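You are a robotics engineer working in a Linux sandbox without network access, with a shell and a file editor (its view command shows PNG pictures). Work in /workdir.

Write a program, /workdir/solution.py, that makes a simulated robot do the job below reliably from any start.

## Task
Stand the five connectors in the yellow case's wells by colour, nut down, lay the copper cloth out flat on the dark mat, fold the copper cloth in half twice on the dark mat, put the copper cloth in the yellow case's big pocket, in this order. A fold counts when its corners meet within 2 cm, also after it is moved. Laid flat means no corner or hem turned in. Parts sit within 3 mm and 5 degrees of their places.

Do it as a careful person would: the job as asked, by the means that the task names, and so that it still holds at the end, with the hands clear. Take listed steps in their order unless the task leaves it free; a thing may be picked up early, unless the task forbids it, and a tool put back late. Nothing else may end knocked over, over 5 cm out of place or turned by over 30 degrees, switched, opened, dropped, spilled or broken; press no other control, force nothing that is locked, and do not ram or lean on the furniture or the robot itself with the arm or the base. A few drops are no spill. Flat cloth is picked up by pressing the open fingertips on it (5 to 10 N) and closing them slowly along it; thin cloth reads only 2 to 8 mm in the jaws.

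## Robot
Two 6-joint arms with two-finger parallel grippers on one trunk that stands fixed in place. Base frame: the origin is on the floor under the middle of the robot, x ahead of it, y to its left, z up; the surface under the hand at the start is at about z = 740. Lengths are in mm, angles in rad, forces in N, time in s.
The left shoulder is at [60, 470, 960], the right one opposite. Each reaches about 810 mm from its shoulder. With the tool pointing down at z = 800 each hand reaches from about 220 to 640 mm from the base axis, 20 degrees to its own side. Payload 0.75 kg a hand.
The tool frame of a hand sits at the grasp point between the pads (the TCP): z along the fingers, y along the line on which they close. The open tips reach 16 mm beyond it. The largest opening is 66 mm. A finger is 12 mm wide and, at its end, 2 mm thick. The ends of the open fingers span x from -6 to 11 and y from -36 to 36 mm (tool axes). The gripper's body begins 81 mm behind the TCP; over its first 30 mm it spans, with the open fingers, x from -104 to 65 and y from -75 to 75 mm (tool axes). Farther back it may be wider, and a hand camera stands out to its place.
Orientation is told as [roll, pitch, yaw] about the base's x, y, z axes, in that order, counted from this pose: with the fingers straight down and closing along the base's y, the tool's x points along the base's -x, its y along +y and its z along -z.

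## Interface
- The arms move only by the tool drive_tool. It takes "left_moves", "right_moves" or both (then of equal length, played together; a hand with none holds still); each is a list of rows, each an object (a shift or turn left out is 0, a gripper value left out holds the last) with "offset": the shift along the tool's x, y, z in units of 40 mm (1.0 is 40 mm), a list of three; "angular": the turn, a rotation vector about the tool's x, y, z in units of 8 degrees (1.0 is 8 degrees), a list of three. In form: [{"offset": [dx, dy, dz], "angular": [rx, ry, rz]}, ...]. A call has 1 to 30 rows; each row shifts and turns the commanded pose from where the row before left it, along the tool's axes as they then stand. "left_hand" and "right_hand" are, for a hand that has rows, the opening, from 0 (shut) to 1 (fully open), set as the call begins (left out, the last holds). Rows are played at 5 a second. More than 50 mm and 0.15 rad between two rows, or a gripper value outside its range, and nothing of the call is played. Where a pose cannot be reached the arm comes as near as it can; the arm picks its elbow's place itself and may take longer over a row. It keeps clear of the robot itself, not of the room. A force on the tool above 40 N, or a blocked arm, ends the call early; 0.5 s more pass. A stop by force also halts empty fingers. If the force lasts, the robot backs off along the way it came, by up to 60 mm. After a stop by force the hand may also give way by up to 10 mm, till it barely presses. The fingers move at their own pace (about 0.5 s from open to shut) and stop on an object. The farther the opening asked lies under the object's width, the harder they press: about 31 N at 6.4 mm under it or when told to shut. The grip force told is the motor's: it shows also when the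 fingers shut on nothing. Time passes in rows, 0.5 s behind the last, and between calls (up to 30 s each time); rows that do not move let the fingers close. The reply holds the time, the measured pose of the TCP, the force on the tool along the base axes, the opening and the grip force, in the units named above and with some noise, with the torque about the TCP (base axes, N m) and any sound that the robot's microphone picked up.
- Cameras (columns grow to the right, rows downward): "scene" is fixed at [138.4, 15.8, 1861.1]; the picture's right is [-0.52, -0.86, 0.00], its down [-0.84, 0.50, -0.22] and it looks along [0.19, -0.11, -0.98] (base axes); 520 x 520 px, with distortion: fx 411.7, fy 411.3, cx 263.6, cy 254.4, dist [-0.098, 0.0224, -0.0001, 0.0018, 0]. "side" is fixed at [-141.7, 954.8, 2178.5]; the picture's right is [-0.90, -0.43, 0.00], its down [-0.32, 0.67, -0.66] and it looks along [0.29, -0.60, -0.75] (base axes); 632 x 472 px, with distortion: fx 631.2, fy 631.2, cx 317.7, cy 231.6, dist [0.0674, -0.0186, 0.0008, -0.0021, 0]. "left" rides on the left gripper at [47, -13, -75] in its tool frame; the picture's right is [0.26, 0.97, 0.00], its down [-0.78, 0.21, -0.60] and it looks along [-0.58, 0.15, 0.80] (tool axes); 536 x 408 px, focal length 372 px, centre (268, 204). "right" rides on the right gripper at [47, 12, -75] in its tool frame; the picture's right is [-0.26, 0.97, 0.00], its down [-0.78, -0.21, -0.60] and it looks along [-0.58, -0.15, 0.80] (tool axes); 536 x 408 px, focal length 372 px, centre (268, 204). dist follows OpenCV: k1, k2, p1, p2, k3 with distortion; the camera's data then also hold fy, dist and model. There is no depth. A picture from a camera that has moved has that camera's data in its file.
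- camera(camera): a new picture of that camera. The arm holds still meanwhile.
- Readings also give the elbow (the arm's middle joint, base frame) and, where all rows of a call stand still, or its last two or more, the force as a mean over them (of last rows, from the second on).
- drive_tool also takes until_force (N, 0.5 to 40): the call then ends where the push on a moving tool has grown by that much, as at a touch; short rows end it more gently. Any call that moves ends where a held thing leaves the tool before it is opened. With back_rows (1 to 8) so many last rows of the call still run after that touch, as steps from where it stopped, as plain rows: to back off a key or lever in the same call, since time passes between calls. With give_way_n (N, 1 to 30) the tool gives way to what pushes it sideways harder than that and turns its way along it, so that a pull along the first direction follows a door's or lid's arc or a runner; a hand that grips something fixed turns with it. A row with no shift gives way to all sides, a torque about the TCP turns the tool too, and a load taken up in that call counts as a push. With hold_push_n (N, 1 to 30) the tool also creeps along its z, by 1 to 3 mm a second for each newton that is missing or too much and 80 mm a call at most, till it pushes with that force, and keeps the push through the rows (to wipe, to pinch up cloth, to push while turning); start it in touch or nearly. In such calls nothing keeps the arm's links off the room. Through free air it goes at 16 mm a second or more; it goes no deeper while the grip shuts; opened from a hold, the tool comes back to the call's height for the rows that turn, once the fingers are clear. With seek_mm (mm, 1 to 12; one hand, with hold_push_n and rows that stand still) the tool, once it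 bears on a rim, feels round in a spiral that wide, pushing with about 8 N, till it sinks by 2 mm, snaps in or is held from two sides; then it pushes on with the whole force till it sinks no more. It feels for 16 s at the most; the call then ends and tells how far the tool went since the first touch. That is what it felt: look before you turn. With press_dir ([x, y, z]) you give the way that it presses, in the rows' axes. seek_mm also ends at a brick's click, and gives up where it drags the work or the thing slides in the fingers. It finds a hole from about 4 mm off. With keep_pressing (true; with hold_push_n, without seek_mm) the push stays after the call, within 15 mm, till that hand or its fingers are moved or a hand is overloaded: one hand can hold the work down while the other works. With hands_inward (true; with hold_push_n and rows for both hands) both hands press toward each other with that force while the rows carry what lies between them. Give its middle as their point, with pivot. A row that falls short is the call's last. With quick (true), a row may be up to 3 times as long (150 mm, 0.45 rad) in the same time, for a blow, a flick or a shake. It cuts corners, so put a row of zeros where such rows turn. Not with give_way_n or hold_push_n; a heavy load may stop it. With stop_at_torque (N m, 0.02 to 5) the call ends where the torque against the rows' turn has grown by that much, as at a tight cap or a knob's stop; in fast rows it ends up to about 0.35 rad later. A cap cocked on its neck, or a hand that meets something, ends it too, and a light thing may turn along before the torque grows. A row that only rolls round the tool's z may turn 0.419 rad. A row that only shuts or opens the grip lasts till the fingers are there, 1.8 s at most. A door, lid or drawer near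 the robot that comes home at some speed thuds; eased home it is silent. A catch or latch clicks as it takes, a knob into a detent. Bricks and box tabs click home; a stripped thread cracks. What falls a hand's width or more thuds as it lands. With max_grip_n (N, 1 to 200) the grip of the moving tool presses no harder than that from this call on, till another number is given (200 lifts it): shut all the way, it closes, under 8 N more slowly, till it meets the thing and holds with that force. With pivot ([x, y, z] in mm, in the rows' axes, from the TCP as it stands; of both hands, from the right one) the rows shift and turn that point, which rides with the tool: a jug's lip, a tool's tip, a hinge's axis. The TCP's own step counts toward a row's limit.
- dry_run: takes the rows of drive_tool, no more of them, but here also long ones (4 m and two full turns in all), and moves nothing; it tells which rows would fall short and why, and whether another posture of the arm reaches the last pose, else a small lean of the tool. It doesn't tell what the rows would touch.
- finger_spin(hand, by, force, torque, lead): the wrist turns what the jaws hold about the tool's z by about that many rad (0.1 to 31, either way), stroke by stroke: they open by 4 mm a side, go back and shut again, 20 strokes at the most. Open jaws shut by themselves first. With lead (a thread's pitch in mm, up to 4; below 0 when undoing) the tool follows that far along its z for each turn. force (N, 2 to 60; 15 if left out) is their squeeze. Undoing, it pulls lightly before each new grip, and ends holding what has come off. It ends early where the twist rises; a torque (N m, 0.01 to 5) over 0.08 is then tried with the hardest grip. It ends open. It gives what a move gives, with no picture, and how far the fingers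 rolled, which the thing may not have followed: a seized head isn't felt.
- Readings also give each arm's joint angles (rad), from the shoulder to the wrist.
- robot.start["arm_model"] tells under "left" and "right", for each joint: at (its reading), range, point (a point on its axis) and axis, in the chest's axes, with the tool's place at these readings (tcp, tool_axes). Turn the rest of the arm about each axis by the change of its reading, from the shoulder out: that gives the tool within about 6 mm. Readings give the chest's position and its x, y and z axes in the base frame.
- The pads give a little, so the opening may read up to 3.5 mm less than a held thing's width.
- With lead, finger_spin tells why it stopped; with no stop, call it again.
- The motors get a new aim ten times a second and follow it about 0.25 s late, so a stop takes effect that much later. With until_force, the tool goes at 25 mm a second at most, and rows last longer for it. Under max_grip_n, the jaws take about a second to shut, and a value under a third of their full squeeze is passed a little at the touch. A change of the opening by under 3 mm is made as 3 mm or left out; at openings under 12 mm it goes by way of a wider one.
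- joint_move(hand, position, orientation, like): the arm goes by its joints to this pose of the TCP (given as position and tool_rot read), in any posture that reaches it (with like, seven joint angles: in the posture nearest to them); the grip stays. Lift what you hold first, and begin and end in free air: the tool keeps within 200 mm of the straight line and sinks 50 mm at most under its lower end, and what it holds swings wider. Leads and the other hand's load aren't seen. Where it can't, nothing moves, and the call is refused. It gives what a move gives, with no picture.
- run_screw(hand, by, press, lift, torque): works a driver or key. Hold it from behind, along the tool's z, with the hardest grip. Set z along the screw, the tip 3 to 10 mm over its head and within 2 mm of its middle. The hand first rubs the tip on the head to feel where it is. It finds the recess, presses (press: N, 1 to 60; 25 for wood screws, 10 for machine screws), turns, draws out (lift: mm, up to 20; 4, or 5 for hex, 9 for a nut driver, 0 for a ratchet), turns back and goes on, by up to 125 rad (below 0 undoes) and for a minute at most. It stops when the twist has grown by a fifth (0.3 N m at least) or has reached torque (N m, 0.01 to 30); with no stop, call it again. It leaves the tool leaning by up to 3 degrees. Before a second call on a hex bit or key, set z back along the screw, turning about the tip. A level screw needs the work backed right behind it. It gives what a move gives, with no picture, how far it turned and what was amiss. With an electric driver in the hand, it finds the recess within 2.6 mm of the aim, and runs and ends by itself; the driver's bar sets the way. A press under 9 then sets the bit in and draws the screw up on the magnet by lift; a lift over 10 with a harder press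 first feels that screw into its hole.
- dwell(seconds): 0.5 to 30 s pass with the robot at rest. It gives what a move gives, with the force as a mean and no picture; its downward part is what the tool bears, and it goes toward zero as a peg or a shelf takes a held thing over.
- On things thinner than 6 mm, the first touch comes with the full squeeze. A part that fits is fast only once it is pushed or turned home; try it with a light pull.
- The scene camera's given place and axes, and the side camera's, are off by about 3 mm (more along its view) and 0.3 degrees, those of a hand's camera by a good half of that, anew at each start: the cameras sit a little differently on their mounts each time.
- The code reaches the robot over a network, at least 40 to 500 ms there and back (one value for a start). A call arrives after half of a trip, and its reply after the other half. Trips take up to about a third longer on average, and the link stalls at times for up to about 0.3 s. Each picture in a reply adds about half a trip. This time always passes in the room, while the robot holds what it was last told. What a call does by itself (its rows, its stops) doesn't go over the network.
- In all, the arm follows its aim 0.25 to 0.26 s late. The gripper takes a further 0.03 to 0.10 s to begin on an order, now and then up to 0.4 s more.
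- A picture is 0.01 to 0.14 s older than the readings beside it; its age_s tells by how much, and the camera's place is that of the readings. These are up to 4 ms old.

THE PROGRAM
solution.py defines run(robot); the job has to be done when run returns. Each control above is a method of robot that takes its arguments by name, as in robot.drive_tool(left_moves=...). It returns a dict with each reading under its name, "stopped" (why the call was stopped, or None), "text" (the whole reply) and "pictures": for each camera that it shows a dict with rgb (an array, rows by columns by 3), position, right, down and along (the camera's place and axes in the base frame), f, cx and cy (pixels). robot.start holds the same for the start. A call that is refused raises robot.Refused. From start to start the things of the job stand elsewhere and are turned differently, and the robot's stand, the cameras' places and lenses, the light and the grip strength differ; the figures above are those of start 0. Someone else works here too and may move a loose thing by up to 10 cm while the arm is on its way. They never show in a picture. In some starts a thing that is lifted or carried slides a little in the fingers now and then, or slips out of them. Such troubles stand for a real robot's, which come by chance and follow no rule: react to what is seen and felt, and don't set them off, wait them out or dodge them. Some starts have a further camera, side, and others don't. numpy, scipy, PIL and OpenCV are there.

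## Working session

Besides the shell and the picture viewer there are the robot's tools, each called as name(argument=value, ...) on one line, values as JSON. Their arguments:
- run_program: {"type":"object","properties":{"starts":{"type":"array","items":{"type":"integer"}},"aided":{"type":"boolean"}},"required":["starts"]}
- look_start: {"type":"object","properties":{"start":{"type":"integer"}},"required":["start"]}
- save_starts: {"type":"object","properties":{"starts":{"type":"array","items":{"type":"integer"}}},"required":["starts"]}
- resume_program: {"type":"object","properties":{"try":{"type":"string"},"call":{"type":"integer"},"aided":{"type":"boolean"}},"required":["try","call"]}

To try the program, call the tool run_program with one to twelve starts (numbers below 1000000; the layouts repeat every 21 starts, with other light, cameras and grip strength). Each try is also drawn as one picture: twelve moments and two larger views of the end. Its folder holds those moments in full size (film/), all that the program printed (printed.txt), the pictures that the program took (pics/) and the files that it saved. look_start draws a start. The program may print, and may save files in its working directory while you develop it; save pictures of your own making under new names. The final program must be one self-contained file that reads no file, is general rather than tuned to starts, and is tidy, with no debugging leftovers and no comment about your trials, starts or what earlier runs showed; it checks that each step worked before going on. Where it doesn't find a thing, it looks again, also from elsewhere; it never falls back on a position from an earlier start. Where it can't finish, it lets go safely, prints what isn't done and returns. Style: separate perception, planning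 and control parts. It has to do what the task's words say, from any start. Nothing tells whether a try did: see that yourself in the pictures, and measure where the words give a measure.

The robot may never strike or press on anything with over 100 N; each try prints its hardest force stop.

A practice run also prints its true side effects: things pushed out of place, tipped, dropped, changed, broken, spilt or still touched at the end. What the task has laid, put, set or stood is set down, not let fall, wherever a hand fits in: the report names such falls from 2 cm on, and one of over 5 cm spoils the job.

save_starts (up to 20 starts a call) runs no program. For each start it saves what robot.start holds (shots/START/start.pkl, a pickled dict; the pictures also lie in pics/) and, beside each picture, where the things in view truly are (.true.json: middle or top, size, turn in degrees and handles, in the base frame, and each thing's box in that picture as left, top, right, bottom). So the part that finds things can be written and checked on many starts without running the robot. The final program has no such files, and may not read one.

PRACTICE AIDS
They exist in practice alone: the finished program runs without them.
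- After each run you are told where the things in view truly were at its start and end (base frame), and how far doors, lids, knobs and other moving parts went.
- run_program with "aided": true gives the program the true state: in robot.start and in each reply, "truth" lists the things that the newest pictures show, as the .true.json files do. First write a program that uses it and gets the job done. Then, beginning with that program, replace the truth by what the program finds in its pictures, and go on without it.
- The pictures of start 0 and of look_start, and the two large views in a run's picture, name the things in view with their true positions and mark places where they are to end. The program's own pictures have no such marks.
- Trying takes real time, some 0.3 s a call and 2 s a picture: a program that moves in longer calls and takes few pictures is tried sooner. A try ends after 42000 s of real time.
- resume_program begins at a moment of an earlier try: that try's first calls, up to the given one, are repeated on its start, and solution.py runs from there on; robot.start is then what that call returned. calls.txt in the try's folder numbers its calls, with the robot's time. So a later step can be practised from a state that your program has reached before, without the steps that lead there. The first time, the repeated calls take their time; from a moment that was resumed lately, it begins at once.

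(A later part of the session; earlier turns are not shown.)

```bash
cd /workdir; cat src/35_cloth.py src/40_planning.py
```

```text
# ======================================================================================
# Perception: the cloth
# ======================================================================================

TABLE = Plan((150, -660), (740, 640), 1.5)
SEEN_WIDER = 5.0


class Tip:
    """A pointed place on the cloth's outline.

    flaw is how far it is from a square corner, rise how high it stands over the table.
    """

    def __init__(self, xy, outward, flaw=0.0, rise=0.0):
        self.xy, self.outward, self.flaw, self.rise = np.asarray(xy, float), unit(outward), flaw, rise

    def shifted(self, by):
        return Tip(self.xy + by, self.outward, self.flaw, self.rise)

    def inside(self, depth):
        return self.shifted(-depth * self.outward)

    def flat(self):
        """The tip as it would lie if it were not raised."""
        return Tip(self.xy + min(self.rise ** 2 / 40, self.rise) * self.outward, self.outward, self.flaw)


def copper_map(view, grid, z):
    """Where on a grid of points at that height the picture shows copper cloth."""
    pixels = view.project(at_height(grid, z))
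    chroma = view.sample(view.chroma, pixels)
    redness = chroma[..., 0] - 0.45 * chroma[..., 1]
    seen = view.shows(pixels, none_of(DARK, RED, YELLOW))
    slate = ndimage.maximum_filter(view.labels == SLATE, 7)
    mask = seen & (redness > np.where(view.pick(slate, pixels, False), 0.14, 0.17))
    return cv2.morphologyEx(mask.astype(np.uint8), cv2.MORPH_OPEN, np.ones((3, 3)))


class Shape:
    """The cloth's outline from above, as points STEP mm apart, anticlockwise."""

    STEP = 2.0

    def __init__(self, contour):
        if cv2.contourArea(contour.astype(np.float32), True) < 0:
            contour = contour[::-1]
        contour = ndimage.gaussian_filter1d(contour, 1.2, axis=0, mode="wrap")
        closed = np.vstack([contour, contour[:1]])
        run = np.r_[0, np.cumsum(norm(np.diff(closed, axis=0)))]
        stations = np.arange(0, run[-1], self.STEP)
        self.points = np.stack([np.interp(stations, run, closed[:, k]) for k in (0, 1)], 1)
        moments = cv2.moments(self.points.astype(np.float32))
        self.share = moments["m00"] / CLOTH_SIDE ** 2
        self.middle = np.array([moments["m10"], moments["m01"]]) / moments["m00"]

    @staticmethod
    def seen_in(view):
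        """The largest patch of cloth on the table, or None."""
        contours, _ = cv2.findContours(copper_map(view, TABLE.xy, MAT_Z + 2), cv2.RETR_EXTERNAL, cv2.CHAIN_APPROX_NONE)
        largest = max(contours, key=cv2.contourArea, default=None)
        if largest is None or cv2.contourArea(largest) * TABLE.cell ** 2 < 0.05 * CLOTH_SIDE ** 2:
            return None
        return Shape(TABLE.to_xy(largest[:, 0]))

    def stretch(self, index, first, last):
        """The points from first to last mm along the outline from a point."""
        steps = np.arange(round(first / self.STEP), round(last / self.STEP) + 1)
        return self.points[(index + steps) % len(self.points)]

    def tip_at(self, index, leg=40):
        legs = [self.stretch(index, -leg, -8)[::-1], self.stretch(index, 8, leg)]
        ways = [unit(part[-4:].mean(0) - part[:4].mean(0)) for part in legs]
        bends = [np.abs((part - part.mean(0)) @ left_of(along)).max() for part, along in zip(legs, ways)]
        angle = wrap(heading(ways[0]) - heading(ways[1]) - np.pi) + np.pi
        normals = left_of(np.array(ways))
        point = self.points[index]
        offsets = [(part.mean(0) - point) @ normal for part, normal in zip(legs, normals)]
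        blunt = norm(np.linalg.lstsq(normals, offsets, rcond=0.1)[0])
        flaw = sum(bends) + max(0.0, blunt - 3) + 20 * abs(angle - np.pi / 2)
        outward = unit(point - self.stretch(index, -24, 24).mean(0))
        return Tip(point + 2.5 * outward, outward, flaw)

    def tips(self):
        """All pointed places, the most like a corner first."""
        before, after = (np.roll(self.points, k, 0) for k in (8, -8))
        bulge = ((self.points - before) * -left_of(unit(after - before))).sum(1)
        peaks = (bulge == ndimage.maximum_filter1d(bulge, 15, mode="wrap")) & (bulge > 4)
        return sorted((self.tip_at(index) for index in np.flatnonzero(peaks)), key=lambda tip: tip.flaw)

    def farthest(self, direction):
        return self.tip_at(int((self.points @ direction).argmax()))

    def core(self):
        """A place deep inside it, toward the near left."""
        places = Plan(self.points.min(0), self.points.max(0), 10.0).xy.reshape(-1, 2)
        return min(places, key=lambda xy: max(self.beyond(xy), -65) + 0.03 * (xy[0] - xy[1]))

    def box(self):
        """The corners of the tightest rectangle round it, anticlockwise."""
        corners = cv2.boxPoints(cv2.minAreaRect(self.points.astype(np.float32))).astype(float)
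        return corners[np.argsort(heading((corners - corners.mean(0)).T))]

    def corners(self):
        """The tips toward the rectangle's corners."""
        box = self.box()
        return [self.farthest(unit(box[k] - box[k - 1]) + unit(box[k] - box[k - 3])) for k in range(4)]

    def frame(self):
        """Where the outer lines of its four sides meet, anticlockwise from the near right."""
        box = self.box()
        normals, offsets = [], []
        for a, b in zip(np.roll(box, 1, 0), box):
            along = unit(b - a)
            run, depth = (self.points - a) @ along, (self.points - a) @ left_of(along)
            near = (depth < 45) & (np.abs(run / norm(b - a) - 0.5) < 0.38)
            run, depth, line = run[near], depth[near], np.zeros(2)
            for slack in (20, 10, 5, 3, 3) * int(near.sum() > 10):
                miss = depth - np.polyval(line, run)
                line = np.polyfit(run, depth, 1, w=1 / np.hypot(1, np.maximum(miss, -0.3 * miss) * 2 / slack))
            normals.append(left_of(along) - line[0] * along)
            offsets.append(normals[-1] @ a + line[1])
        return np.array([np.linalg.solve([normals[k], normals[k - 3]], [offsets[k], offsets[k - 3]]) for k in range(4)])

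    def beyond(self, xy):
        """How far a point lies outside the outline (below 0: inside)."""
        return -cv2.pointPolygonTest(self.points.astype(np.float32), (float(xy[0]), float(xy[1])), True)

    def dents(self, least):
        """Places where the outline falls short of its frame by more than that, the deepest first."""
        corners = self.frame()
        border = np.vstack([np.linspace(a, b, 40, endpoint=False) for a, b in zip(corners, np.roll(corners, -1, 0))])
        depths = np.array([self.beyond(xy) for xy in border])
        dents = []
        for k in np.argsort(-depths):
            if depths[k] > least and all(norm(border[k] - dent.xy) > 65 for dent in dents):
                inner = self.points[norm(self.points - border[k]) < depths[k] + 2].mean(0)
                dents.append(Tip(inner, border[k] - inner, flaw=depths[k]))
        return dents


def side_middles(corners):
    """The middles of a frame's sides with their ways outward: right, far, left, near."""
    middles = (corners + np.roll(corners, -1, 0)) / 2
    return [Tip(middles[k], middles[k] - middles[k - 2]) for k in range(4)]


def frame_tips(corners):
    """A frame's corners with their ways outward: near right, far right, far left, near left."""
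    return [Tip(corners[k], unit(corners[k] - corners[k - 1]) + unit(corners[k] - corners[k - 3])) for k in range(4)]


def side_lengths(corners):
    return norm(np.roll(corners, -1, 0) - corners)


def tip_near(view, tip, z, slack):
    """The tip as a hand's camera shows it from close by; None if it isn't within slack."""
    plan = Plan(tip.xy - 25 - slack, tip.xy + 25 + slack, 0.75)
    offsets = plan.xy[copper_map(view, plan.xy, z + tip.rise) > 0] - tip.xy
    along, across = offsets @ tip.outward, offsets @ left_of(tip.outward)
    near = (np.abs(across) < max(16, 0.7 * slack)) & (along > -10 - slack)
    if near.sum() < 40:
        return None
    reach = along[near] - 0.15 * np.abs(across[near])
    offset = offsets[near][reach > reach.max() - 0.8].mean(0)
    return tip.shifted(offset) if norm(offset) < slack else None


def tip_in_space(inner, outer, tip, z, slack):
    """The tip with its rise, from a view from over the cloth and one from over the tip."""
    first, second = (tip_near(view, Tip(tip.xy, tip.outward, tip.flaw), z, slack) for view in (inner, outer))
    if first is None or second is None:
        return second
    slopes = [(seen.xy - view.eye[:2]) / (view.eye[2] - z) for seen, view in ((first, inner), (second, outer))]
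    rise = np.clip((first.xy - second.xy) @ tip.outward / ((slopes[0] - slopes[1]) @ tip.outward), 0, 30)
    return Tip(second.xy - rise * slopes[1], tip.outward, tip.flaw, rise)


def hem_near(view, spot, z, slack=25):
    """The spot moved onto the hem as a hand's camera shows it; None if no hem is within slack."""
    runs, across = np.arange(-slack, slack, 0.5), np.arange(-22, 22.1, 2)
    grid = spot.xy + runs[None, :, None] * spot.outward + across[:, None, None] * left_of(spot.outward)
    ends = [runs[line > 0].max() for line in copper_map(view, grid, z) if line.any()]
    if len(ends) < 8 or np.median(ends) > slack - 2:
        return None
    return spot.shifted(np.median(ends) * spot.outward)


def lies_at(view, hem, z):
    """Whether cloth lies on the mat just inside that place of a hem."""
    runs, across = np.arange(4, 14, 0.5), np.arange(-12, 12.1, 1)
    grid = hem.xy - runs[None, :, None] * hem.outward + across[:, None, None] * left_of(hem.outward)
    return copper_map(view, grid, z).mean() > 0.5


def bluntness(view, corner, z):
    """By how much a corner of the flat cloth is cut off, as a hand's camera shows it."""
    plan = Plan(corner.xy - 60, corner.xy + 60, 0.75)
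    points = plan.xy[copper_map(view, plan.xy, z) > 0]
    if not len(points):
        return 60.0
    slant = 0.6
    right, ahead, left = ((points @ turned(corner.outward, angle)).max() for angle in (-slant, 0.0, slant))
    return ((right + left) / 2 / np.cos(slant) - ahead) / np.tan(slant)


def innermost_line(shade):
    """The thin dark line that crosses all rows of a grey picture nearest to its plain first columns.

    Gives its column in each row.
    """
    slopes = np.arange(-2, 3)
    curvatures = [ndimage.gaussian_filter(shade, 1.6, order=order) for order in ((2, 0), (1, 1), (0, 2))]
    gains = []
    for slope in slopes:
        a, b = unit((-slope, 1))
        ridge = a * a * curvatures[0] + 2 * a * b * curvatures[1] + b * b * curvatures[2]
        ridge = sum(np.roll(ridge, (k, k * slope), (0, 1)) for k in range(-int(7 * b), int(7 * b) + 1))
        grain = 1.48 * np.median(np.abs(ridge[:, :60])) + 1e-6
        strength = np.clip(ridge / grain - 1.7, -1, 1.2) * np.exp((200 - np.arange(shade.shape[1])) / 80)
        gains.append(strength - 0.25 * (abs(slope) != 1))
    total, steps = np.zeros(shade.shape[1]), []
    for gain in np.swapaxes(gains, 0, 1):
        options = gain + [ndimage.shift(total, slope, order=0, cval=-1e9) for slope in slopes]
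        total = options.max(0)
        steps.append(slopes[options.argmax(0)])
    columns = [int(total.argmax())]
    for step in steps[:0:-1]:
        columns.append(columns[-1] - step[columns[-1]])
    return columns[::-1]


class Stack:
    """The free corners of the folded cloth from close by: the top layer's, and those that show under it.

    spread is how far apart they lie, offset the way from the top one to the others.
    """

    def __init__(self, view, corner, z):
        across, along = np.arange(-50, 50.1, 0.5), np.arange(-115, 20, 0.5)
        grid = corner.xy + across[:, None, None] * left_of(corner.outward) + along[None, :, None] * corner.outward
        shade = view.sample(view.logs.mean(-1), view.project(at_height(grid, z + 6)))
        edge = grid[np.arange(len(grid)), innermost_line(shade)]
        reach = ndimage.gaussian_filter1d(edge @ corner.outward, 2)
        self.top = edge[reach > reach.max() - 0.7].mean(0)

        chroma = view.sample(cv2.GaussianBlur(view.chroma, (0, 0), 1), view.project(at_height(grid, z + 2)))
        alike = norm(chroma - np.median(chroma[:, :60], (0, 1))) < 0.4
        patches = ndimage.label(ndimage.binary_opening(alike, np.ones((3, 3))))[0]
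        cloth = grid[patches == np.bincount(patches[:, :60].ravel()).argmax()]
        lower = np.array([cloth[(cloth @ turned(corner.outward, angle)).argmax()] for angle in (-0.45, 0.45)])
        self.offset = lower.mean(0) - self.top
        self.spread = max(*norm(lower - self.top), norm(lower[0] - lower[1]))


# ======================================================================================
# Planning
# ======================================================================================

def finger_room(p, gap, posts):
    """The least distance from the fingers, which widen upward, to posts [x, y, top, radius]."""
    x, y, z = moved(np.linalg.inv(frame_of(p)), posts[:, :3]).T
    rise = np.maximum(TIP - z, 0)
    beside = np.maximum(np.abs(x) - 10 - 0.3 * rise, 0)
    behind = np.maximum(np.abs(y) - gap / 2 - 3 - 0.22 * rise, np.maximum(gap / 2 - np.abs(y), -5))
    room = np.where(beside > 0, np.hypot(beside, np.maximum(behind, 0)), behind) - posts[:, 3]
    return np.min(room[z < TIP + 3], initial=100.0)


def roomiest(arm, poses, gap, posts, dislike):
    """Of the poses that the arm has, also higher up, the one that leaves the fingers most room; or None."""
    for p in sorted(poses, key=lambda p: dislike(p) - min(finger_room(p, gap, posts), 16)):
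        if arm.takes(p) and arm.joints_for(raised(p, 90)) is not None:
            return p
    return None


def standing_grip(arm, connector, foot, gap, posts):
    """The pose that takes a standing connector from above. Near the robot's plate it leans inward, far off outward."""
    bearing, z = arm.bearing(foot), foot[2] + connector.grip_height
    poses = []
    for yaw in bearing + np.arange(-100, 101, 5) * DEG:
        lean = min(0.0, 1.2 * most_lean_ahead(at_height(foot, z - TIP), yaw) - 0.02) / max(np.cos(yaw), 0.1)
        poses += [pose(foot, z, yaw, (lean + more) * way(yaw)) for more in (0.0, 0.2, 0.4) if lean > -0.62]
    return roomiest(arm, poses, gap, posts, lambda p: 2 * abs(p[3] - bearing) + 20 * norm(p[4:]))


def lying_grip(arm, connector, where, gap, posts, leans):
    """The pose that takes a lying connector across its body, leaning toward its nut by one of the leans."""
    middle, nutward = connector.middle(where), unit(-where[:2, 2])
    bearing = arm.bearing(middle)
    poses = []
    for way_round, lean, roll, aside in itertools.product((1, -1), leans, (0, -0.2, 0.2), range(-6, 7, 2)):
        if way_round * lean > -0.5:
            yaw = bearing + wrap(heading(way_round * nutward) - bearing)
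            z = middle[2] - connector.radius + 2.5 + FINGER_HALF * abs(np.sin(lean)) + gap / 2 * abs(roll)
            across = left_of(nutward)
            poses.append(by_tips(pose(middle[:2] + aside * across, z, yaw, lean * nutward + roll * across)))

    def dislike(p):
        off = moved(np.linalg.inv(frame_of(p)), middle)
        return abs(p[3] - bearing) + 0.3 * abs(off[1]) + 20 * abs(p[4:] @ left_of(nutward)) + 3 * abs(p[4:] @ nutward)

    return roomiest(arm, poses, gap, posts, dislike)


def holding_poses(arm, held, where, height=0.0):
    """Poses that bring a held thing into that frame, turned any way about the vertical through it at that height."""
    pivot = frame(np.eye(3), moved(where, height * UP))
    return [pose_of(pivot @ twist(np.r_[yaw * UP, 0, 0, 0]) @ np.linalg.inv(pivot) @ where @ np.linalg.inv(held),
                    arm.bearing(pivot[:2, 3])) for yaw in np.arange(0, 360, 5) * DEG]


def resting_pose(arm, connector, held, where, posts):
    """The pose that sets a held connector down in that frame, turned so that a lying one is across the arm's line."""
    bearing = arm.bearing(connector.middle(where))
    poses = [p for p in holding_poses(arm, held, where, connector.side_height) if abs(p[3] - bearing) < 2.3]

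    def dislike(p):
        nutward = -(frame_of(p) @ held)[:2, 2]
        return 0.2 * abs(p[3] - bearing) - min(arm.slack(p), 70) / 20 - 2 * nutward @ way(bearing - 1.2)

    return roomiest(arm, poses, 0.0, posts, dislike)


def low_path(start, end, posts):
    """A way for a connector's foot, round the posts if that lets it stay lower. Gives its turning point and height."""
    def height(via):
        points = np.vstack([np.linspace(start, via, 30), np.linspace(via, end, 30)])
        near = norm(posts[:, None, :2] - points).min(1) < posts[:, 3] + 28
        return max(CASE_RIM_Z, posts[near, 2].max(initial=0.0)) + 18

    vias = [(start + end) / 2] + [end + (-50, dy) for dy in (0, -30, 30)] + [end + (55, dy) for dy in (0, -60, 60)]
    via = min(vias, key=lambda via: height(via) + 0.03 * (norm(via - start) + norm(end - via)))
    return via, height(via)


def pinch_pose(arm, tip, z, depth, tilt=0.0, liked_lean=0.0):
    """Fingers that close on the tip's outward line, depth mm inside it, the outer one lower by tilt.

    Both fingertips have to bear, so the hand may only lean across that line, on which it then
    sets their lower edges. Where that is not enough to reach, the line is turned.
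    """
    xy = tip.xy - depth * tip.outward
    bearing = arm.bearing(xy)
    swing = wrap(heading(tip.outward) + np.pi / 2 - bearing, np.pi)
    for share in np.arange(1, -0.01, -0.05):
        yaw = bearing + share * swing
        closing = left_of(way(yaw)) * np.sign(left_of(way(yaw)) @ tip.outward)
        for lean in sorted(np.arange(-0.36, 0.76, 0.03), key=lambda lean: abs(lean - liked_lean)):
            edge = FINGER_HALF * np.clip(lean / 0.1, -1, 1)
            p = by_tips(pose(xy + edge * way(yaw), z + edge * np.sin(lean), yaw, lean * way(yaw) - tilt * closing))
            if arm.takes(p) and arm.joints_for(raised(p, 55)) is not None:
                return p
    return None


def ridge_pose(arm, spot, z, liked_lean):
    """Fingers that close across the spot's outward line, and so raise a ridge along it."""
    return pinch_pose(arm, Tip(spot.xy, left_of(spot.outward)), z, 0.0, liked_lean=liked_lean)


def pinch_cost(arm, tip):
    """How awkward the tip is for this arm, in rad of leaning and turning."""
    p = pinch_pose(arm, tip, MAT_Z, 11)
    if p is None:
        return np.inf
    return norm(p[4:]) + 2 * abs(way(p[3]) @ tip.outward)


def share_out(arms, tips):
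    """Gives two tips to the hands. Returns how awkward that is, and which hand takes which."""
    spots = dict(zip(HANDS, sorted(tips, key=lambda tip: -tip.xy[1])))
    across = unit(spots["left"].xy - spots["right"].xy)[1]
    return sum(pinch_cost(arms[hand], spots[hand]) for hand in HANDS) + 1 - across, spots


def turns_over(spots, shape):
    """Whether cloth that is lifted by these tips and drawn toward the robot lands on its other face."""
    return left_of(spots["left"].xy - spots["right"].xy) @ (shape.middle - spots["right"].xy) > 0


def best_edge(arms, pairs, shape):
    """Of pairs of neighbouring corners, the one to lay the cloth by. Turning it over undoes curls."""
    def cost(pair):
        awkward, spots = share_out(arms, pair)
        return 10 * awkward + pair[0].flaw + pair[1].flaw - 10 * turns_over(spots, shape)

    return share_out(arms, min(pairs, key=cost))[1]


def best_tip(arm, shape):
    """The tip of a heap that looks most like a free corner; None if the arm reaches none."""
    costs = {tip: tip.flaw + 8 * pinch_cost(arm, tip) + 0.1 * tip.xy.sum() for tip in shape.tips()[:6]}
    return min((tip for tip in costs if np.isfinite(costs[tip])), key=costs.get, default=None)


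MOST_DENT = 13.0
# How blunt the corners may look, from the near right on: to need no smoothing, and to pass after it.
NEAT_CORNERS, FLAT_CORNERS = (9, 5, 5, 9), (9, 7, 7, 9)


def turned_in(corners, limits):
    """Where those corners are bent that are blunter than their limits."""
    return [Tip(tip.inside(tip.flaw + 4).xy, tip.outward, flaw=tip.flaw + 4)
            for tip, limit in zip(corners, limits) if tip.flaw > limit]


def cloth_place(mat):
    """Where the middle of the flat cloth should be: on the mat, and in good reach of both hands."""
    return np.array([np.clip(432, mat[0] - 32, mat[0] + 25), mat[1] + 19])


def strip_place(mat):
    """Where the middle of the first fold should be: on the mat, and with room for both hands side by side."""
    return np.array([469.0, np.clip(-20, mat[1] - 34, mat[1] + 34)])


def hangs_over(shape, mat):
    """Whether the cloth reaches the bench's near edge, which runs just outside the mat."""
    return shape.points[:, 0].min() < mat[0] - MAT_HALF - 34


def is_square(shape):
    """Whether all of the cloth lies open, but for its corners."""
    corners = shape.frame()
    hems_whole = all(norm(corners - dent.xy).min() < 45 for dent in shape.dents(MOST_DENT))
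    return shape.share > 0.94 and side_lengths(corners).min() > CLOTH_SIDE - 16 and hems_whole


def lies_ready(shape, mat):
    """Whether the open cloth lies on the mat, straight and in reach."""
    corners = shape.frame()
    askew = heading(corners[1] + corners[2] - corners[0] - corners[3])
    return (np.abs(unplaced(mat, corners)).max() < MAT_HALF + 2 and abs(askew) < 10 * DEG
            and norm(shape.middle - cloth_place(mat)) < 35 and corners[:, 0].min() > 240)


def measures(shape, length, width, slack):
    """Whether the cloth fills a rectangle with these sides along x and y. Layers that miss each other lengthen them."""
    corners = shape.frame()
    filled = shape.share * CLOTH_SIDE ** 2 / cv2.contourArea(corners.astype(np.float32))
    excess = side_lengths(corners) - SEEN_WIDER - [length, width] * 2
    return filled > 0.88 and excess.min() > -32 and excess.max() < slack


def top_shift(stack):
    """How far to draw the packet's top corner: toward the robot, and away from the fold, which gives less."""
    return np.array([np.clip(stack.offset[0] + 2, -30, 0), np.clip(0.7 * (stack.offset[1] - 3), 0, 12)])


def pocket_entry(case):
    """The middle of the pocket's wall on the mat's side, pointing into the pocket."""
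    inward = way(case[2] - np.pi / 2)
    return Tip(placed(case, POCKET_MIDDLE) - CASE_HALF[1] * inward, inward)


def packet_place(case):
    """Where the near end of the second fold should lie: in reach, and nearly in line with the pocket."""
    entry, y = pocket_entry(case).xy, -90.0
    return np.array([np.clip(entry[0] - CLOTH_SIDE / 4 - 0.35 * (y - entry[1]), 325, 390), y])


def beyond_pocket(shape, case):
    """How far the cloth reaches beyond the pocket's floor."""
    return (np.abs(unplaced(case, shape.points) - POCKET_MIDDLE) - POCKET_HALF).max()
```

```bash
cd /workdir; cat src/50_control.py src/60_survey.py; cat dev/c7.py dev/c8.py dev/e60.py dev/build.py
```

```text
# ======================================================================================
# Control: the robot's calls, in true poses
# ======================================================================================

OUT_OF_REACH = "out of reach"


class Rig:
    """Moves the hands and takes pictures, with the arms' errors taken out."""

    MAX_ROWS = 30

    def __init__(self, robot):
        self.robot = robot
        self.readings = {key: value for key, value in robot.start.items() if key != "pictures"}
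        chest = np.array(self.readings["chest position"])
        self.arms = {hand: Arm(self.readings["arm_model"][hand], chest) for hand in HANDS}
        self.aims = {hand: self.read_frame(hand) for hand in HANDS}
        self.fixed_cameras = [camera for camera in ("scene", "side") if camera in robot.start.get("pictures", {})]
        self.tones = {}
        self.scene_twist = np.zeros(6)

    def call(self, control, **arguments):
        try:
            reply = getattr(self.robot, control)(**arguments)
        except self.robot.Refused as refusal:
            raise Setback(f"a call was refused: {refusal}") from refusal
        self.readings.update({key: value for key, value in reply.items() if key != "pictures"})
        return reply

    def joints(self, hand):
        return np.array(self.readings[hand + "_joint angles"])[Arm.JOINTS]

    def read_frame(self, hand):
        rotation = Rotation.from_euler("xyz", self.readings[hand + "_tool_rot"]).as_matrix()
        return frame(rotation @ FINGERS_DOWN, self.readings[hand + "_position"])

    def tool(self, hand):
        return self.arms[hand].correction(self.joints(hand)) @ self.read_frame(hand)

    def pose(self, hand):
        tool = self.tool(hand)
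        return pose_of(tool, self.arms[hand].bearing(tool[:3, 3]) - self.joints(hand)[5] * self.arms[hand].roll_sign)

    def lag(self, hand):
        """The twist from where the hand was told to be to where it is."""
        return twist_of(np.linalg.inv(self.aims[hand]) @ self.read_frame(hand))

    def gap(self, hand):
        return self.readings[hand + "_finger_gap"]

    def look(self, camera):
        view = View(self.call("camera", camera=camera)["pictures"][camera], self.tones.get(camera))
        if camera in HANDS:
            view.joints, view.tool, view.gap = self.joints(camera), self.tool(camera), self.gap(camera)
            view.frame = self.arms[camera].true_camera(view.joints, view.read_frame)
        elif camera == "scene":
            view.frame = view.read_frame @ twist(self.scene_twist)
        return view

    def rows(self, hand, poses, start, longest=1.0):
        """Rows that lead from the read frame start through the true poses."""
        arm, q, rows = self.arms[hand], self.joints(hand), []
        for p in poses:
            solved = arm.joints_for(p, 0.0)
            q = q if solved is None else solved
            goal = np.linalg.inv(arm.correction(q)) @ frame_of(p)
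            step = np.linalg.inv(start) @ goal
            shift, rotvec = step[:3, 3], rotvec_of(step[:3, :3])
            shift = shift * min(1.0, longest * 49 / max(norm(shift), 1e-9))
            rotvec = rotvec * min(1.0, longest * 0.148 / max(norm(rotvec), 1e-9))
            rows.append(np.r_[rotvec, shift])
            start = start @ twist(rows[-1])
        return rows

    @staticmethod
    def moves(rows):
        return {hand + "_moves": [{"offset": (s[3:] / 40).tolist(), "angular": (s[:3] / (8 * DEG)).tolist()}
                                  for s in steps] for hand, steps in rows.items()}

    def drive(self, rows, gaps=None, **options):
        """Plays rows (hand: list of twists in the tool's axes). Gives why it stopped, or None."""
        count = len(next(iter(rows.values())))
        for first in range(0, count, self.MAX_ROWS):
            part = {hand: steps[first:first + self.MAX_ROWS] for hand, steps in rows.items()}
            arguments = self.moves(part)
            if first == 0:
                arguments.update({hand + "_hand": float(gap / FULL_GAP) for hand, gap in (gaps or {}).items()})
            reply = self.call("drive_tool", **arguments, **options)
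            stopped = reply["stopped"] or (OUT_OF_REACH if OUT_OF_REACH in reply["text"] else None)
            for hand, steps in part.items():
                for step in steps:
                    self.aims[hand] = self.aims[hand] @ twist(step)
                if stopped or norm(self.lag(hand)[3:]) > 45:
                    self.aims[hand] = self.read_frame(hand)
                elif "hold_push_n" in options:
                    self.aims[hand] = self.aims[hand] @ frame(np.eye(3), self.lag(hand)[5] * UP)
            if stopped:
                return stopped
        return None

    def glide(self, paths, pace=35.0, gaps=None, rest=0, heed=0.2, **options):
        """Leads the hands through their poses (hand: list of poses), pace mm a row.

        heed: the share of the joints' present lag that the way makes up for.
        """
        paths = {hand: [self.pose(hand), *path] for hand, path in paths.items()}
        legs = {hand: list(zip(path, path[1:])) for hand, path in paths.items()}
        poses = {hand: [] for hand in paths}
        for leg in zip(*legs.values()):
            count = max(max(norm(b[:3] - a[:3]) / pace, norm(b[3:] - a[3:]) / min(0.125, pace / 150))
                        for a, b in leg)
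            count = max(1, int(np.ceil(count - 0.2)))
            for hand, (a, b) in zip(paths, leg):
                poses[hand] += [a + (b - a) * (k + 1) / count for k in range(count)]
        for hand in paths:
            self.aims[hand] = self.aims[hand] @ twist(heed * self.lag(hand))
        rows = {hand: self.rows(hand, poses[hand], self.aims[hand]) + [np.zeros(6)] * rest
                for hand in paths}
        return self.drive(rows, gaps, **options)

    def settle(self, goals, **options):
        """A short step to the goals (hand: pose) that makes up for the joints' present lag."""
        stopped = self.glide({hand: [goal] for hand, goal in goals.items()}, pace=5, heed=0.75, **options)
        if stopped and stopped != OUT_OF_REACH:
            raise Setback("the way is blocked")

    def descend(self, goals, heights, offset=raised, **options):
        """Comes down on the goals step by step. The joints keep turning one way, so their lag is steady."""
        for height in heights:
            self.settle({hand: offset(goal, height) for hand, goal in goals.items()}, **options)

    def slide(self, hand, start, finish, push):
        """Moves the pressing hand from one pose to the other, and makes up for what friction holds back."""
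        for _ in range(3):
            frames = [frame_of(p) for p in np.linspace(start, finish, int(norm(finish[:2] - start[:2]) / 10) + 2)]
            self.drive({hand: steps_through(frames)}, hold_push_n=push)
            start = np.r_[self.pose(hand)[:2], finish[2:]]
            if norm(finish[:2] - start[:2]) < 3:
                break

    def still(self, hands, count, gaps=None, **options):
        return self.drive({hand: [np.zeros(6)] * count for hand in hands}, gaps, **options)


# ======================================================================================
# The job
# ======================================================================================

PARK = {"left": pose((170, 690), 1020, 0.6), "right": pose((170, -690), 1020, -0.6)}
OUTLOOK = {"left": pose((260, 220), 1120, -0.4), "right": pose((260, -300), 1120, 0.2)}

# Places from which the hands look at the landmarks: offset, height, yaw, lean (degrees).
SURVEY_VIEWS = {
    "right": [("case", (-170, 0), 1030, 0, (0, 0)), ("case", (-120, 0), 880, 0, (0, 0)),
              ("case", (-100, 60), 900, -55, (0, 0)), ("case", (-60, -20), 960, 10, (-22, 0)),
              ("case", (-110, -70), 900, 65, (0, 0)), ("mat", (-130, -200), 1000, 45, (0, 0)),
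              ("mat", (-110, -60), 900, 130, (10, 15)), ("mat", (-60, -70), 940, 55, (12, 16)),
              ("mat", (60, -120), 890, -40, (20, 15))],
    "left": [("mat", (-160, 140), 1030, -40, (0, 0)), ("mat", (-100, 200), 900, 0, (0, 0)),
             ("mat", (60, 170), 870, 5, (22, -12)), ("mat", (-60, 50), 950, -80, (10, -20)),
             ("mat", (-120, -30), 890, -90, (12, -30)), ("mat", (-110, 130), 890, -140, (0, 0)),
             ("mat", (-130, 150), 880, 100, (0, 0))],
}


class Job:
    """What all steps share: the robot, where the mat and the case are, and how the hands hold the cloth."""

    def __init__(self, robot):
        self.rig = Rig(robot)
        self.mat = self.case = None
        self.touch = np.array([2.0, 2.0])
        self.held = {}

    def clock(self):
        return self.rig.readings["clock"]

    def report(self, text):
        print(f"{self.clock():5.0f} s: {text}")

    def park(self, *hands):
        """Takes the hands up and out of the fixed cameras' way."""
        rig = self.rig
        paths = {}
        for hand in hands:
            now = rig.pose(hand)
            if norm(now[:3] - PARK[hand][:3]) > 40:
                clear = now if now[2] > 900 else rig.arms[hand].reaching(now[:2], 890, now[3], now[4:])
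                paths[hand] = [clear, PARK[hand]]
        if paths and rig.glide(paths, pace=45):
            for hand in [*paths] * 2:
                rig.glide({hand: [PARK[hand]]}, pace=30)

    def overviews(self, free=HANDS):
        """Pictures of the bench from one place after another, with the free hands out of the way."""
        self.park(*free)
        for camera in self.rig.fixed_cameras:
            yield self.rig.look(camera)
        for hand in free:
            self.rig.glide({hand: [OUTLOOK[hand]]}, pace=45, rest=1)
            view = self.rig.look(hand)
            self.park(hand)
            yield view

    def first_seen(self, find, what, free=HANDS):
        for view in self.overviews(free):
            found = find(view)
            if found is not None:
                return found
        raise Setback(f"the {what} is not to be seen")

    def find_landmarks(self):
        """Finds the mat and the case again, in case they have been moved."""
        scene = next(self.overviews())
        for name, place in (("mat", find_mat(scene)), ("case", find_case(scene))):
            if place is not None and norm(place[:2] - getattr(self, name)[:2]) > 4:
                setattr(self, name, place)

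    def learn_tone(self, camera, view):
        """Takes a camera's colour cast from its first good view of the mat."""
        tone = None if camera in self.rig.tones else view.tone_on(self.mat)
        if tone:
            self.rig.tones[camera] = tone
            view.set_tone(tone)

    def survey(self):
        """Finds the mat and the case, and measures each arm's errors against them."""
        rig = self.rig
        self.mat = self.first_seen(find_mat, "mat")
        scene = rig.look("scene")
        self.learn_tone("scene", scene)
        self.case = self.first_seen(find_case, "case")
        survey = Survey(rig.arms, self.mat, self.case)
        survey.add("scene", scene, 0.9 * DEG)
        for hand in HANDS:
            doubt = 9 * DEG
            for landmark, offset, z, yaw, lean in SURVEY_VIEWS[hand]:
                goal = pose(getattr(survey, landmark)[:2] + offset, z, yaw * DEG, np.array(lean) * DEG)
                if rig.arms[hand].joints_for(goal) is None:
                    continue
                rig.glide({hand: [goal]}, pace=45, rest=1)
                view = rig.look(hand)
                self.learn_tone(hand, view)
                if survey.add(hand, view, doubt):
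                    survey.solve()
                    doubt = 2.7 * DEG
            self.park(hand)
        self.mat, self.case, rig.scene_twist = survey.mat, survey.case, survey.scene_twist

def I(a): return str(np.rint(a).astype(int).tolist()).replace(' ','')
def F1(a): return str(np.round(np.asarray(a,float),1).tolist()).replace(' ','')
def _fmt(a):
    if isinstance(a,Tip): return 'Tip(%s,%d,f%.0f)'%(I(a.xy),heading(a.outward)/DEG,a.flaw)
    if isinstance(a,Connector): return a.name
    if isinstance(a,dict): return '{'+' '.join(k[0]+':'+_fmt(v) for k,v in a.items())+'}'
    if isinstance(a,(Shape,list)) or callable(a): return ''
    if isinstance(a,np.ndarray): return I(a)
    return '%.2f'%a if isinstance(a,float) else str(a)
SUM=[]; LIMIT=[1e9]
class TimeUp(Exception): pass
def _wrap(cls,name,after=None,short=None,before=None):
    f=getattr(cls,name)
    def g(self,*a,**k):
        if short:
            if self.rig.readings['clock']>LIMIT[0]: raise TimeUp
            print('[%d] %s t=%d'%(NCALL[0],name.upper(),self.rig.readings['clock']),*[_fmt(x) for x in a]); SUM.append(short+(a[0].name[0] if a and isinstance(a[0],Connector) else ''))
        if before: before(self,*a,**k)
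        try: r=f(self,*a,**k)
        except Setback as e:
            if short and not hasattr(e,'told'): print('   [%d] SETBACK'%NCALL[0],e); SUM.append('!'); e.told=1
            raise
        if after: after(self,r,*a,**k)
        return r
    g.__name__=name
    setattr(cls,name,g)
def corners_now(job):
    t=cloth_truth(job)
    return np.array(t['own_corners'],float) if t else None
def meet(c,strip):
    D=norm(c[:,None]-c[None]); return np.sort(D,1)[:,1].max() if strip else D.max()
def _shape(self,shape):
    t=cloth_truth(self.job); F=shape.frame()
    c=np.array(t['own_corners']) if t else np.zeros((4,3))
    print('[%d] SHAPE %.3f/%s'%(NCALL[0],shape.share,t and t['lies_open']),'true',I(c))
    last=[s for s in ['x']+SUM if s[0] in 'DSLBFWGx'][-1].replace('Dt','Ft')
    if shape.share>.68 or last[0] in 'FW': print('      frame',I(F),I(side_lengths(F)),[_fmt(d) for d in shape.dents(8)])
    SUM.append('%d'%(100*t['lies_open']) if t else '?')
    if last[0] in 'FW' and t:
        m=meet(c,t['lies_open']>.4); print('      MEET %.0f'%m,'beyond %.0f'%beyond_pocket(shape,self.job.case) if last=='W' else ''); SUM.append('(%.0f)'%m)
def _touch(self,r,poses,gap,push):
    print('   [%d] touch %d'%(NCALL[0],gap),*['%s miss%s at%s yaw %.0f lean %.0f'%(h[0],I((self.rig.pose(h)-p)[:3]),I(self.tips(h)[:2]),p[3]/DEG,norm(p[4:])/DEG) for h,p in poses.items()])
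def _shut(self,r,hands,push,*a,**k):
    c=''
    if isinstance(self,Spreading):
        self.rig.look(list(hands)[0]); c=corners_now(self.job)
    print('   [%d] gaps'%NCALL[0],[self.rig.gap(h) for h in hands],'at',[I(self.tips(h)-(0,0,744))+I(self.rig.pose(h)[4:]/DEG) for h in hands],'' if c is None or len(c)==0 else I(c))
def _take(self,r,*a,**k): print('   took',_fmt(r))
def _loc(self,r,spots,poses): print('   located',*['%s%s rise %.0f'%(h[0],I(r[h].xy-spots[h].xy),r[h].rise) for h in r])
def _hems(self,r,hems,*a,**k): c=corners_now(self.job); print('   [%d] hems'%NCALL[0],*[h[0]+I(r[h].xy-hems[h].xy) for h in r],'' if c is None else I(c))
def _prerel(self,poses,*a,**k):
    if isinstance(self,Folding):
        self.rig.look('left' if 'left' in poses else 'scene'); c=corners_now(self.job); print('   [%d] low'%NCALL[0],[I(self.tips(h)-(0,0,744)) for h in poses],'' if c is None else I(c))
_slide=Rig.slide
def slide(self,hand,start,finish,push):
    a=self.pose(hand)-start; _slide(self,hand,start,finish,push); print('   [%d] slid'%NCALL[0],hand[0],I(finish[:2]),'miss',I(a[:3]),I((self.pose(hand)-finish)[:3]))
Rig.slide=slide
_wrap(Handling,'locate',_loc); _wrap(Folding,'find_hems',_hems); pass
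_wrap(Handling,'shape',_shape); _wrap(Handling,'touch_down',_touch); _wrap(Handling,'shut',_shut); _wrap(Handling,'take',_take)
for n,s in (('open_out','O'),('lay_again','A'),('lay_by_near_edge','An'),('turn_over','At'),('draw_out','D'),('lay_triangle','S'),('lay_by_edge','L'),('smooth','B'),('fetch','G')): _wrap(Spreading,n,short=s)
for n,s in (('halve','F1'),('quarter','F2'),('square_up','FQ'),('stow','W')): _wrap(Folding,n,short=s)

def true_conn(job,c):
    for t in job.rig.readings.get('truth') or []:
        if t['name'].startswith(c.name): return t
def _round(self,r,*a): print('   [%d] loose'%NCALL[0],{k:(I(w[:3,3]),'up' if w[2,2]>.9 else int(heading(-w[:2,2])/DEG),round(float(s),2)) for k,(w,s) in self.loose.items()},'seated',sorted(self.seated))
def _picked(self,r,c,gap,plan): p=self.rig.pose('right'); print('   [%d] picked'%NCALL[0],I(p[:3]),I(p[3:]/DEG),'gap',self.rig.gap('right'),'held',F1(self.held[:3,3]))
def _aim(self,r,c): print('   [%d] aim held'%NCALL[0],F1(self.held[:3,3]),I(self.held[:2,2]/DEG),'case',F1(self.job.case[:2]),'depth %.0f'%self.depth())
def _line(self,r,c,yaw): print('   [%d] mouth'%NCALL[0],F1((self.rig.pose('right')-r)[:3]),'yaw',int(yaw/DEG))
def _press(self,r): print('   [%d] pressed depth %.1f'%(NCALL[0],self.depth())); SUM.extend(['p']*(not r))
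def _carried(self,r,c,goal): print('   [%d] carried, low %.0f'%(NCALL[0],self.lowest(c,self.rig.pose('right'))))
def _seat(self,r,c): t=true_conn(self.job,c); print('   truth',t and (t['centre'],t.get('foot_top_z')),'well',I(self.well(c)))
_wrap(Seating,'look_round',_round); _wrap(Seating,'pick_up',_picked); _wrap(Seating,'aim',_aim); _wrap(Seating,'line_up',_line); _wrap(Seating,'press_home',_press); _wrap(Seating,'carry',_carried)
_wrap(Seating,'seat',_seat,short='s'); _wrap(Seating,'stand_up',short='u'); _wrap(Seating,'set_down',short='d')
_lies=lies_at
def lies_at(view,hem,z):
    r=_lies(view,hem,z); c=corners_now(JOB[0]); print('   [%d] lifted'%NCALL[0],I(moved(view.tool,TIP*UP)-(0,0,744)),'TOP ONLY' if r else 'lower held','' if c is None else I(c)); SUM.extend(['t']*int(r)); return r
_carry=Handling.carry
def carry(self,stations,**k):
    _carry(self,stations,**k)
    if isinstance(self,Folding) and k.get('rest')==3:
        self.rig.look('scene'); c=corners_now(self.job); print('   [%d] hanging'%NCALL[0],[I(self.tips(h)-(0,0,744)) for h in stations[0]],'' if c is None else I(c))
Handling.carry=carry

_carry2=Handling.carry
def carry(self,stations,**k):
    if isinstance(self,Folding) and SUM[-1] in('FQ','W') and len(stations)>3:
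        n=3 if SUM[-1]=='FQ' else len(stations)-2
        _carry2(self,stations[:n],**k); self.rig.look('scene'); c=corners_now(self.job); print('   [%d] towing'%NCALL[0],I(self.tips('right')-(0,0,744)),'' if c is None else I(c)); _carry2(self,stations[n:],**k)
    else: _carry2(self,stations,**k)
ORDER=[[0,1,2,3]]
def _order(self,shape):
    c=corners_now(self.job)
    if c is None: return
    m=c.mean(0); ORDER[0]=[int(np.argmax((c[:,:2]-m[:2])@d)) for d in ((-1,-1),(1,-1),(1,1),(-1,1))]; print('   order',ORDER[0]); SUM.append('KL' if ORDER[0][3]%2 else 'KR')
_wrap(Folding,'halve',before=_order)
def REL(job):
    c=corners_now(job)
    if c is None: return ''
    c=c[ORDER[0]]; return ' '.join(I(c[k]-c[0]) for k in (1,2,3))+' bottom '+I(c[0])+' 3d %.0f'%meet(c,0)
def _stack(self,r,shape):
    print('   [%d] STACK %.1f'%(NCALL[0],r),'offset',I(self.stack.offset),'top',I(self.stack.top),REL(self.job)); SUM.append('e%.0f'%r)
def _above(self,tips,z=MAT_Z):
    for h,v in self.look_along({h:Tip(t.xy,-t.outward) for h,t in tips.items()},-35).items(): print('   [%d] ABOVE'%NCALL[0],h,F1(tips[h].xy),F1(tips[h].outward*100))
def _prestack(self,shape):
    if support_z(shape.middle,self.job.mat,self.job.case)==MAT_Z: _above(self,{'left':frame_tips(shape.frame())[3]})
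_wrap(Folding,'look_at_stack',_stack)
_wrap(Folding,'draw_top',short='Dt')
_bl=bluntness
def bluntness(view,corner,z):
    r=_bl(view,corner,z); c=corners_now(JOB[0]); t=''
    if c is not None:
        k=norm(c[:,:2]-corner.xy).argmin(); d=np.sort(norm(c-c[k]))[1:3]; t='short %.0f z %.0f sides %s'%((corner.xy-c[k,:2])@corner.outward,c[k,2]-743,I(d))
    print('   [%d] BLUNT %.1f'%(NCALL[0],r),I(corner.xy),t); return r
def _fold(self,r,fold,run,tilt): print('   [%d] FOLDGRIP'%NCALL[0],'run %d tilt %.2f'%(run,tilt),'held' if r else 'MISSED',I(fold.xy),REL(self.job)); SUM.append('g%.0f'%self.rig.gap('right') if r else 'm')
_wrap(Folding,'take_fold',_fold)

_strip=Folding.look_at_strip
def look_at_strip(self,shape):
    r=_strip(self,shape); c=corners_now(self.job); SUM.append('e%.0f'%r)
    if c is None: return r
    c=c[ORDER[0]]; print('   [%d] STRIP %.1f'%(NCALL[0],r),'L',I(c[3]-c[2]),'R',I(c[0]-c[1]))
    return meet(c,1)-5 if BY_TRUTH[0] else r
BY_TRUTH=[False]
Folding.look_at_strip=look_at_strip

_lbe=Spreading.lay_by_edge
def lay_by_edge(self):
    print('   [%d] FACE'%NCALL[0],self.held['left'].face,self.held['right'].face,self.rig.gap('left'),self.rig.gap('right')); _lbe(self)
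Spreading.lay_by_edge=lay_by_edge

_tri=Spreading.lay_triangle
def lay_triangle(self,free):
    if free=='right': SUM.append('H')
    return _tri(self,free)
Spreading.lay_triangle=lay_triangle
def experiment(job):
    LIMIT[0]=225
    try:
        job.survey(); print('mat',job.mat,'case',job.case)
        while True: SUM.append('END%d'%len(Packing(job).run()))
    except TimeUp: SUM.append('TIME')
    finally: builtins.print(*SUM,'t%d'%job.rig.readings['clock'])
import sys,glob,pickle,base64,zlib
# build.py a.py,b.py [run call]...
src=''.join(open(f).read() for f in sorted(glob.glob('/workdir/src/*.py')))
if len(sys.argv)>1:
    st={}
    for run,c in zip(sys.argv[2::2],sys.argv[3::2]):
        st[run,int(c)]=base64.b64encode(zlib.compress(pickle.load(open(f'/workdir/runs/{run}/log.pkl','rb'))['check'][int(c)])).decode()
    src+=open('/workdir/dev/harness.py').read()+f'\nSTATES={st!r}\n'+''.join(open(f).read() for f in sys.argv[1].split(','))
compile(src,'solution.py','exec')
open('/workdir/solution.py','w').write(src)
```

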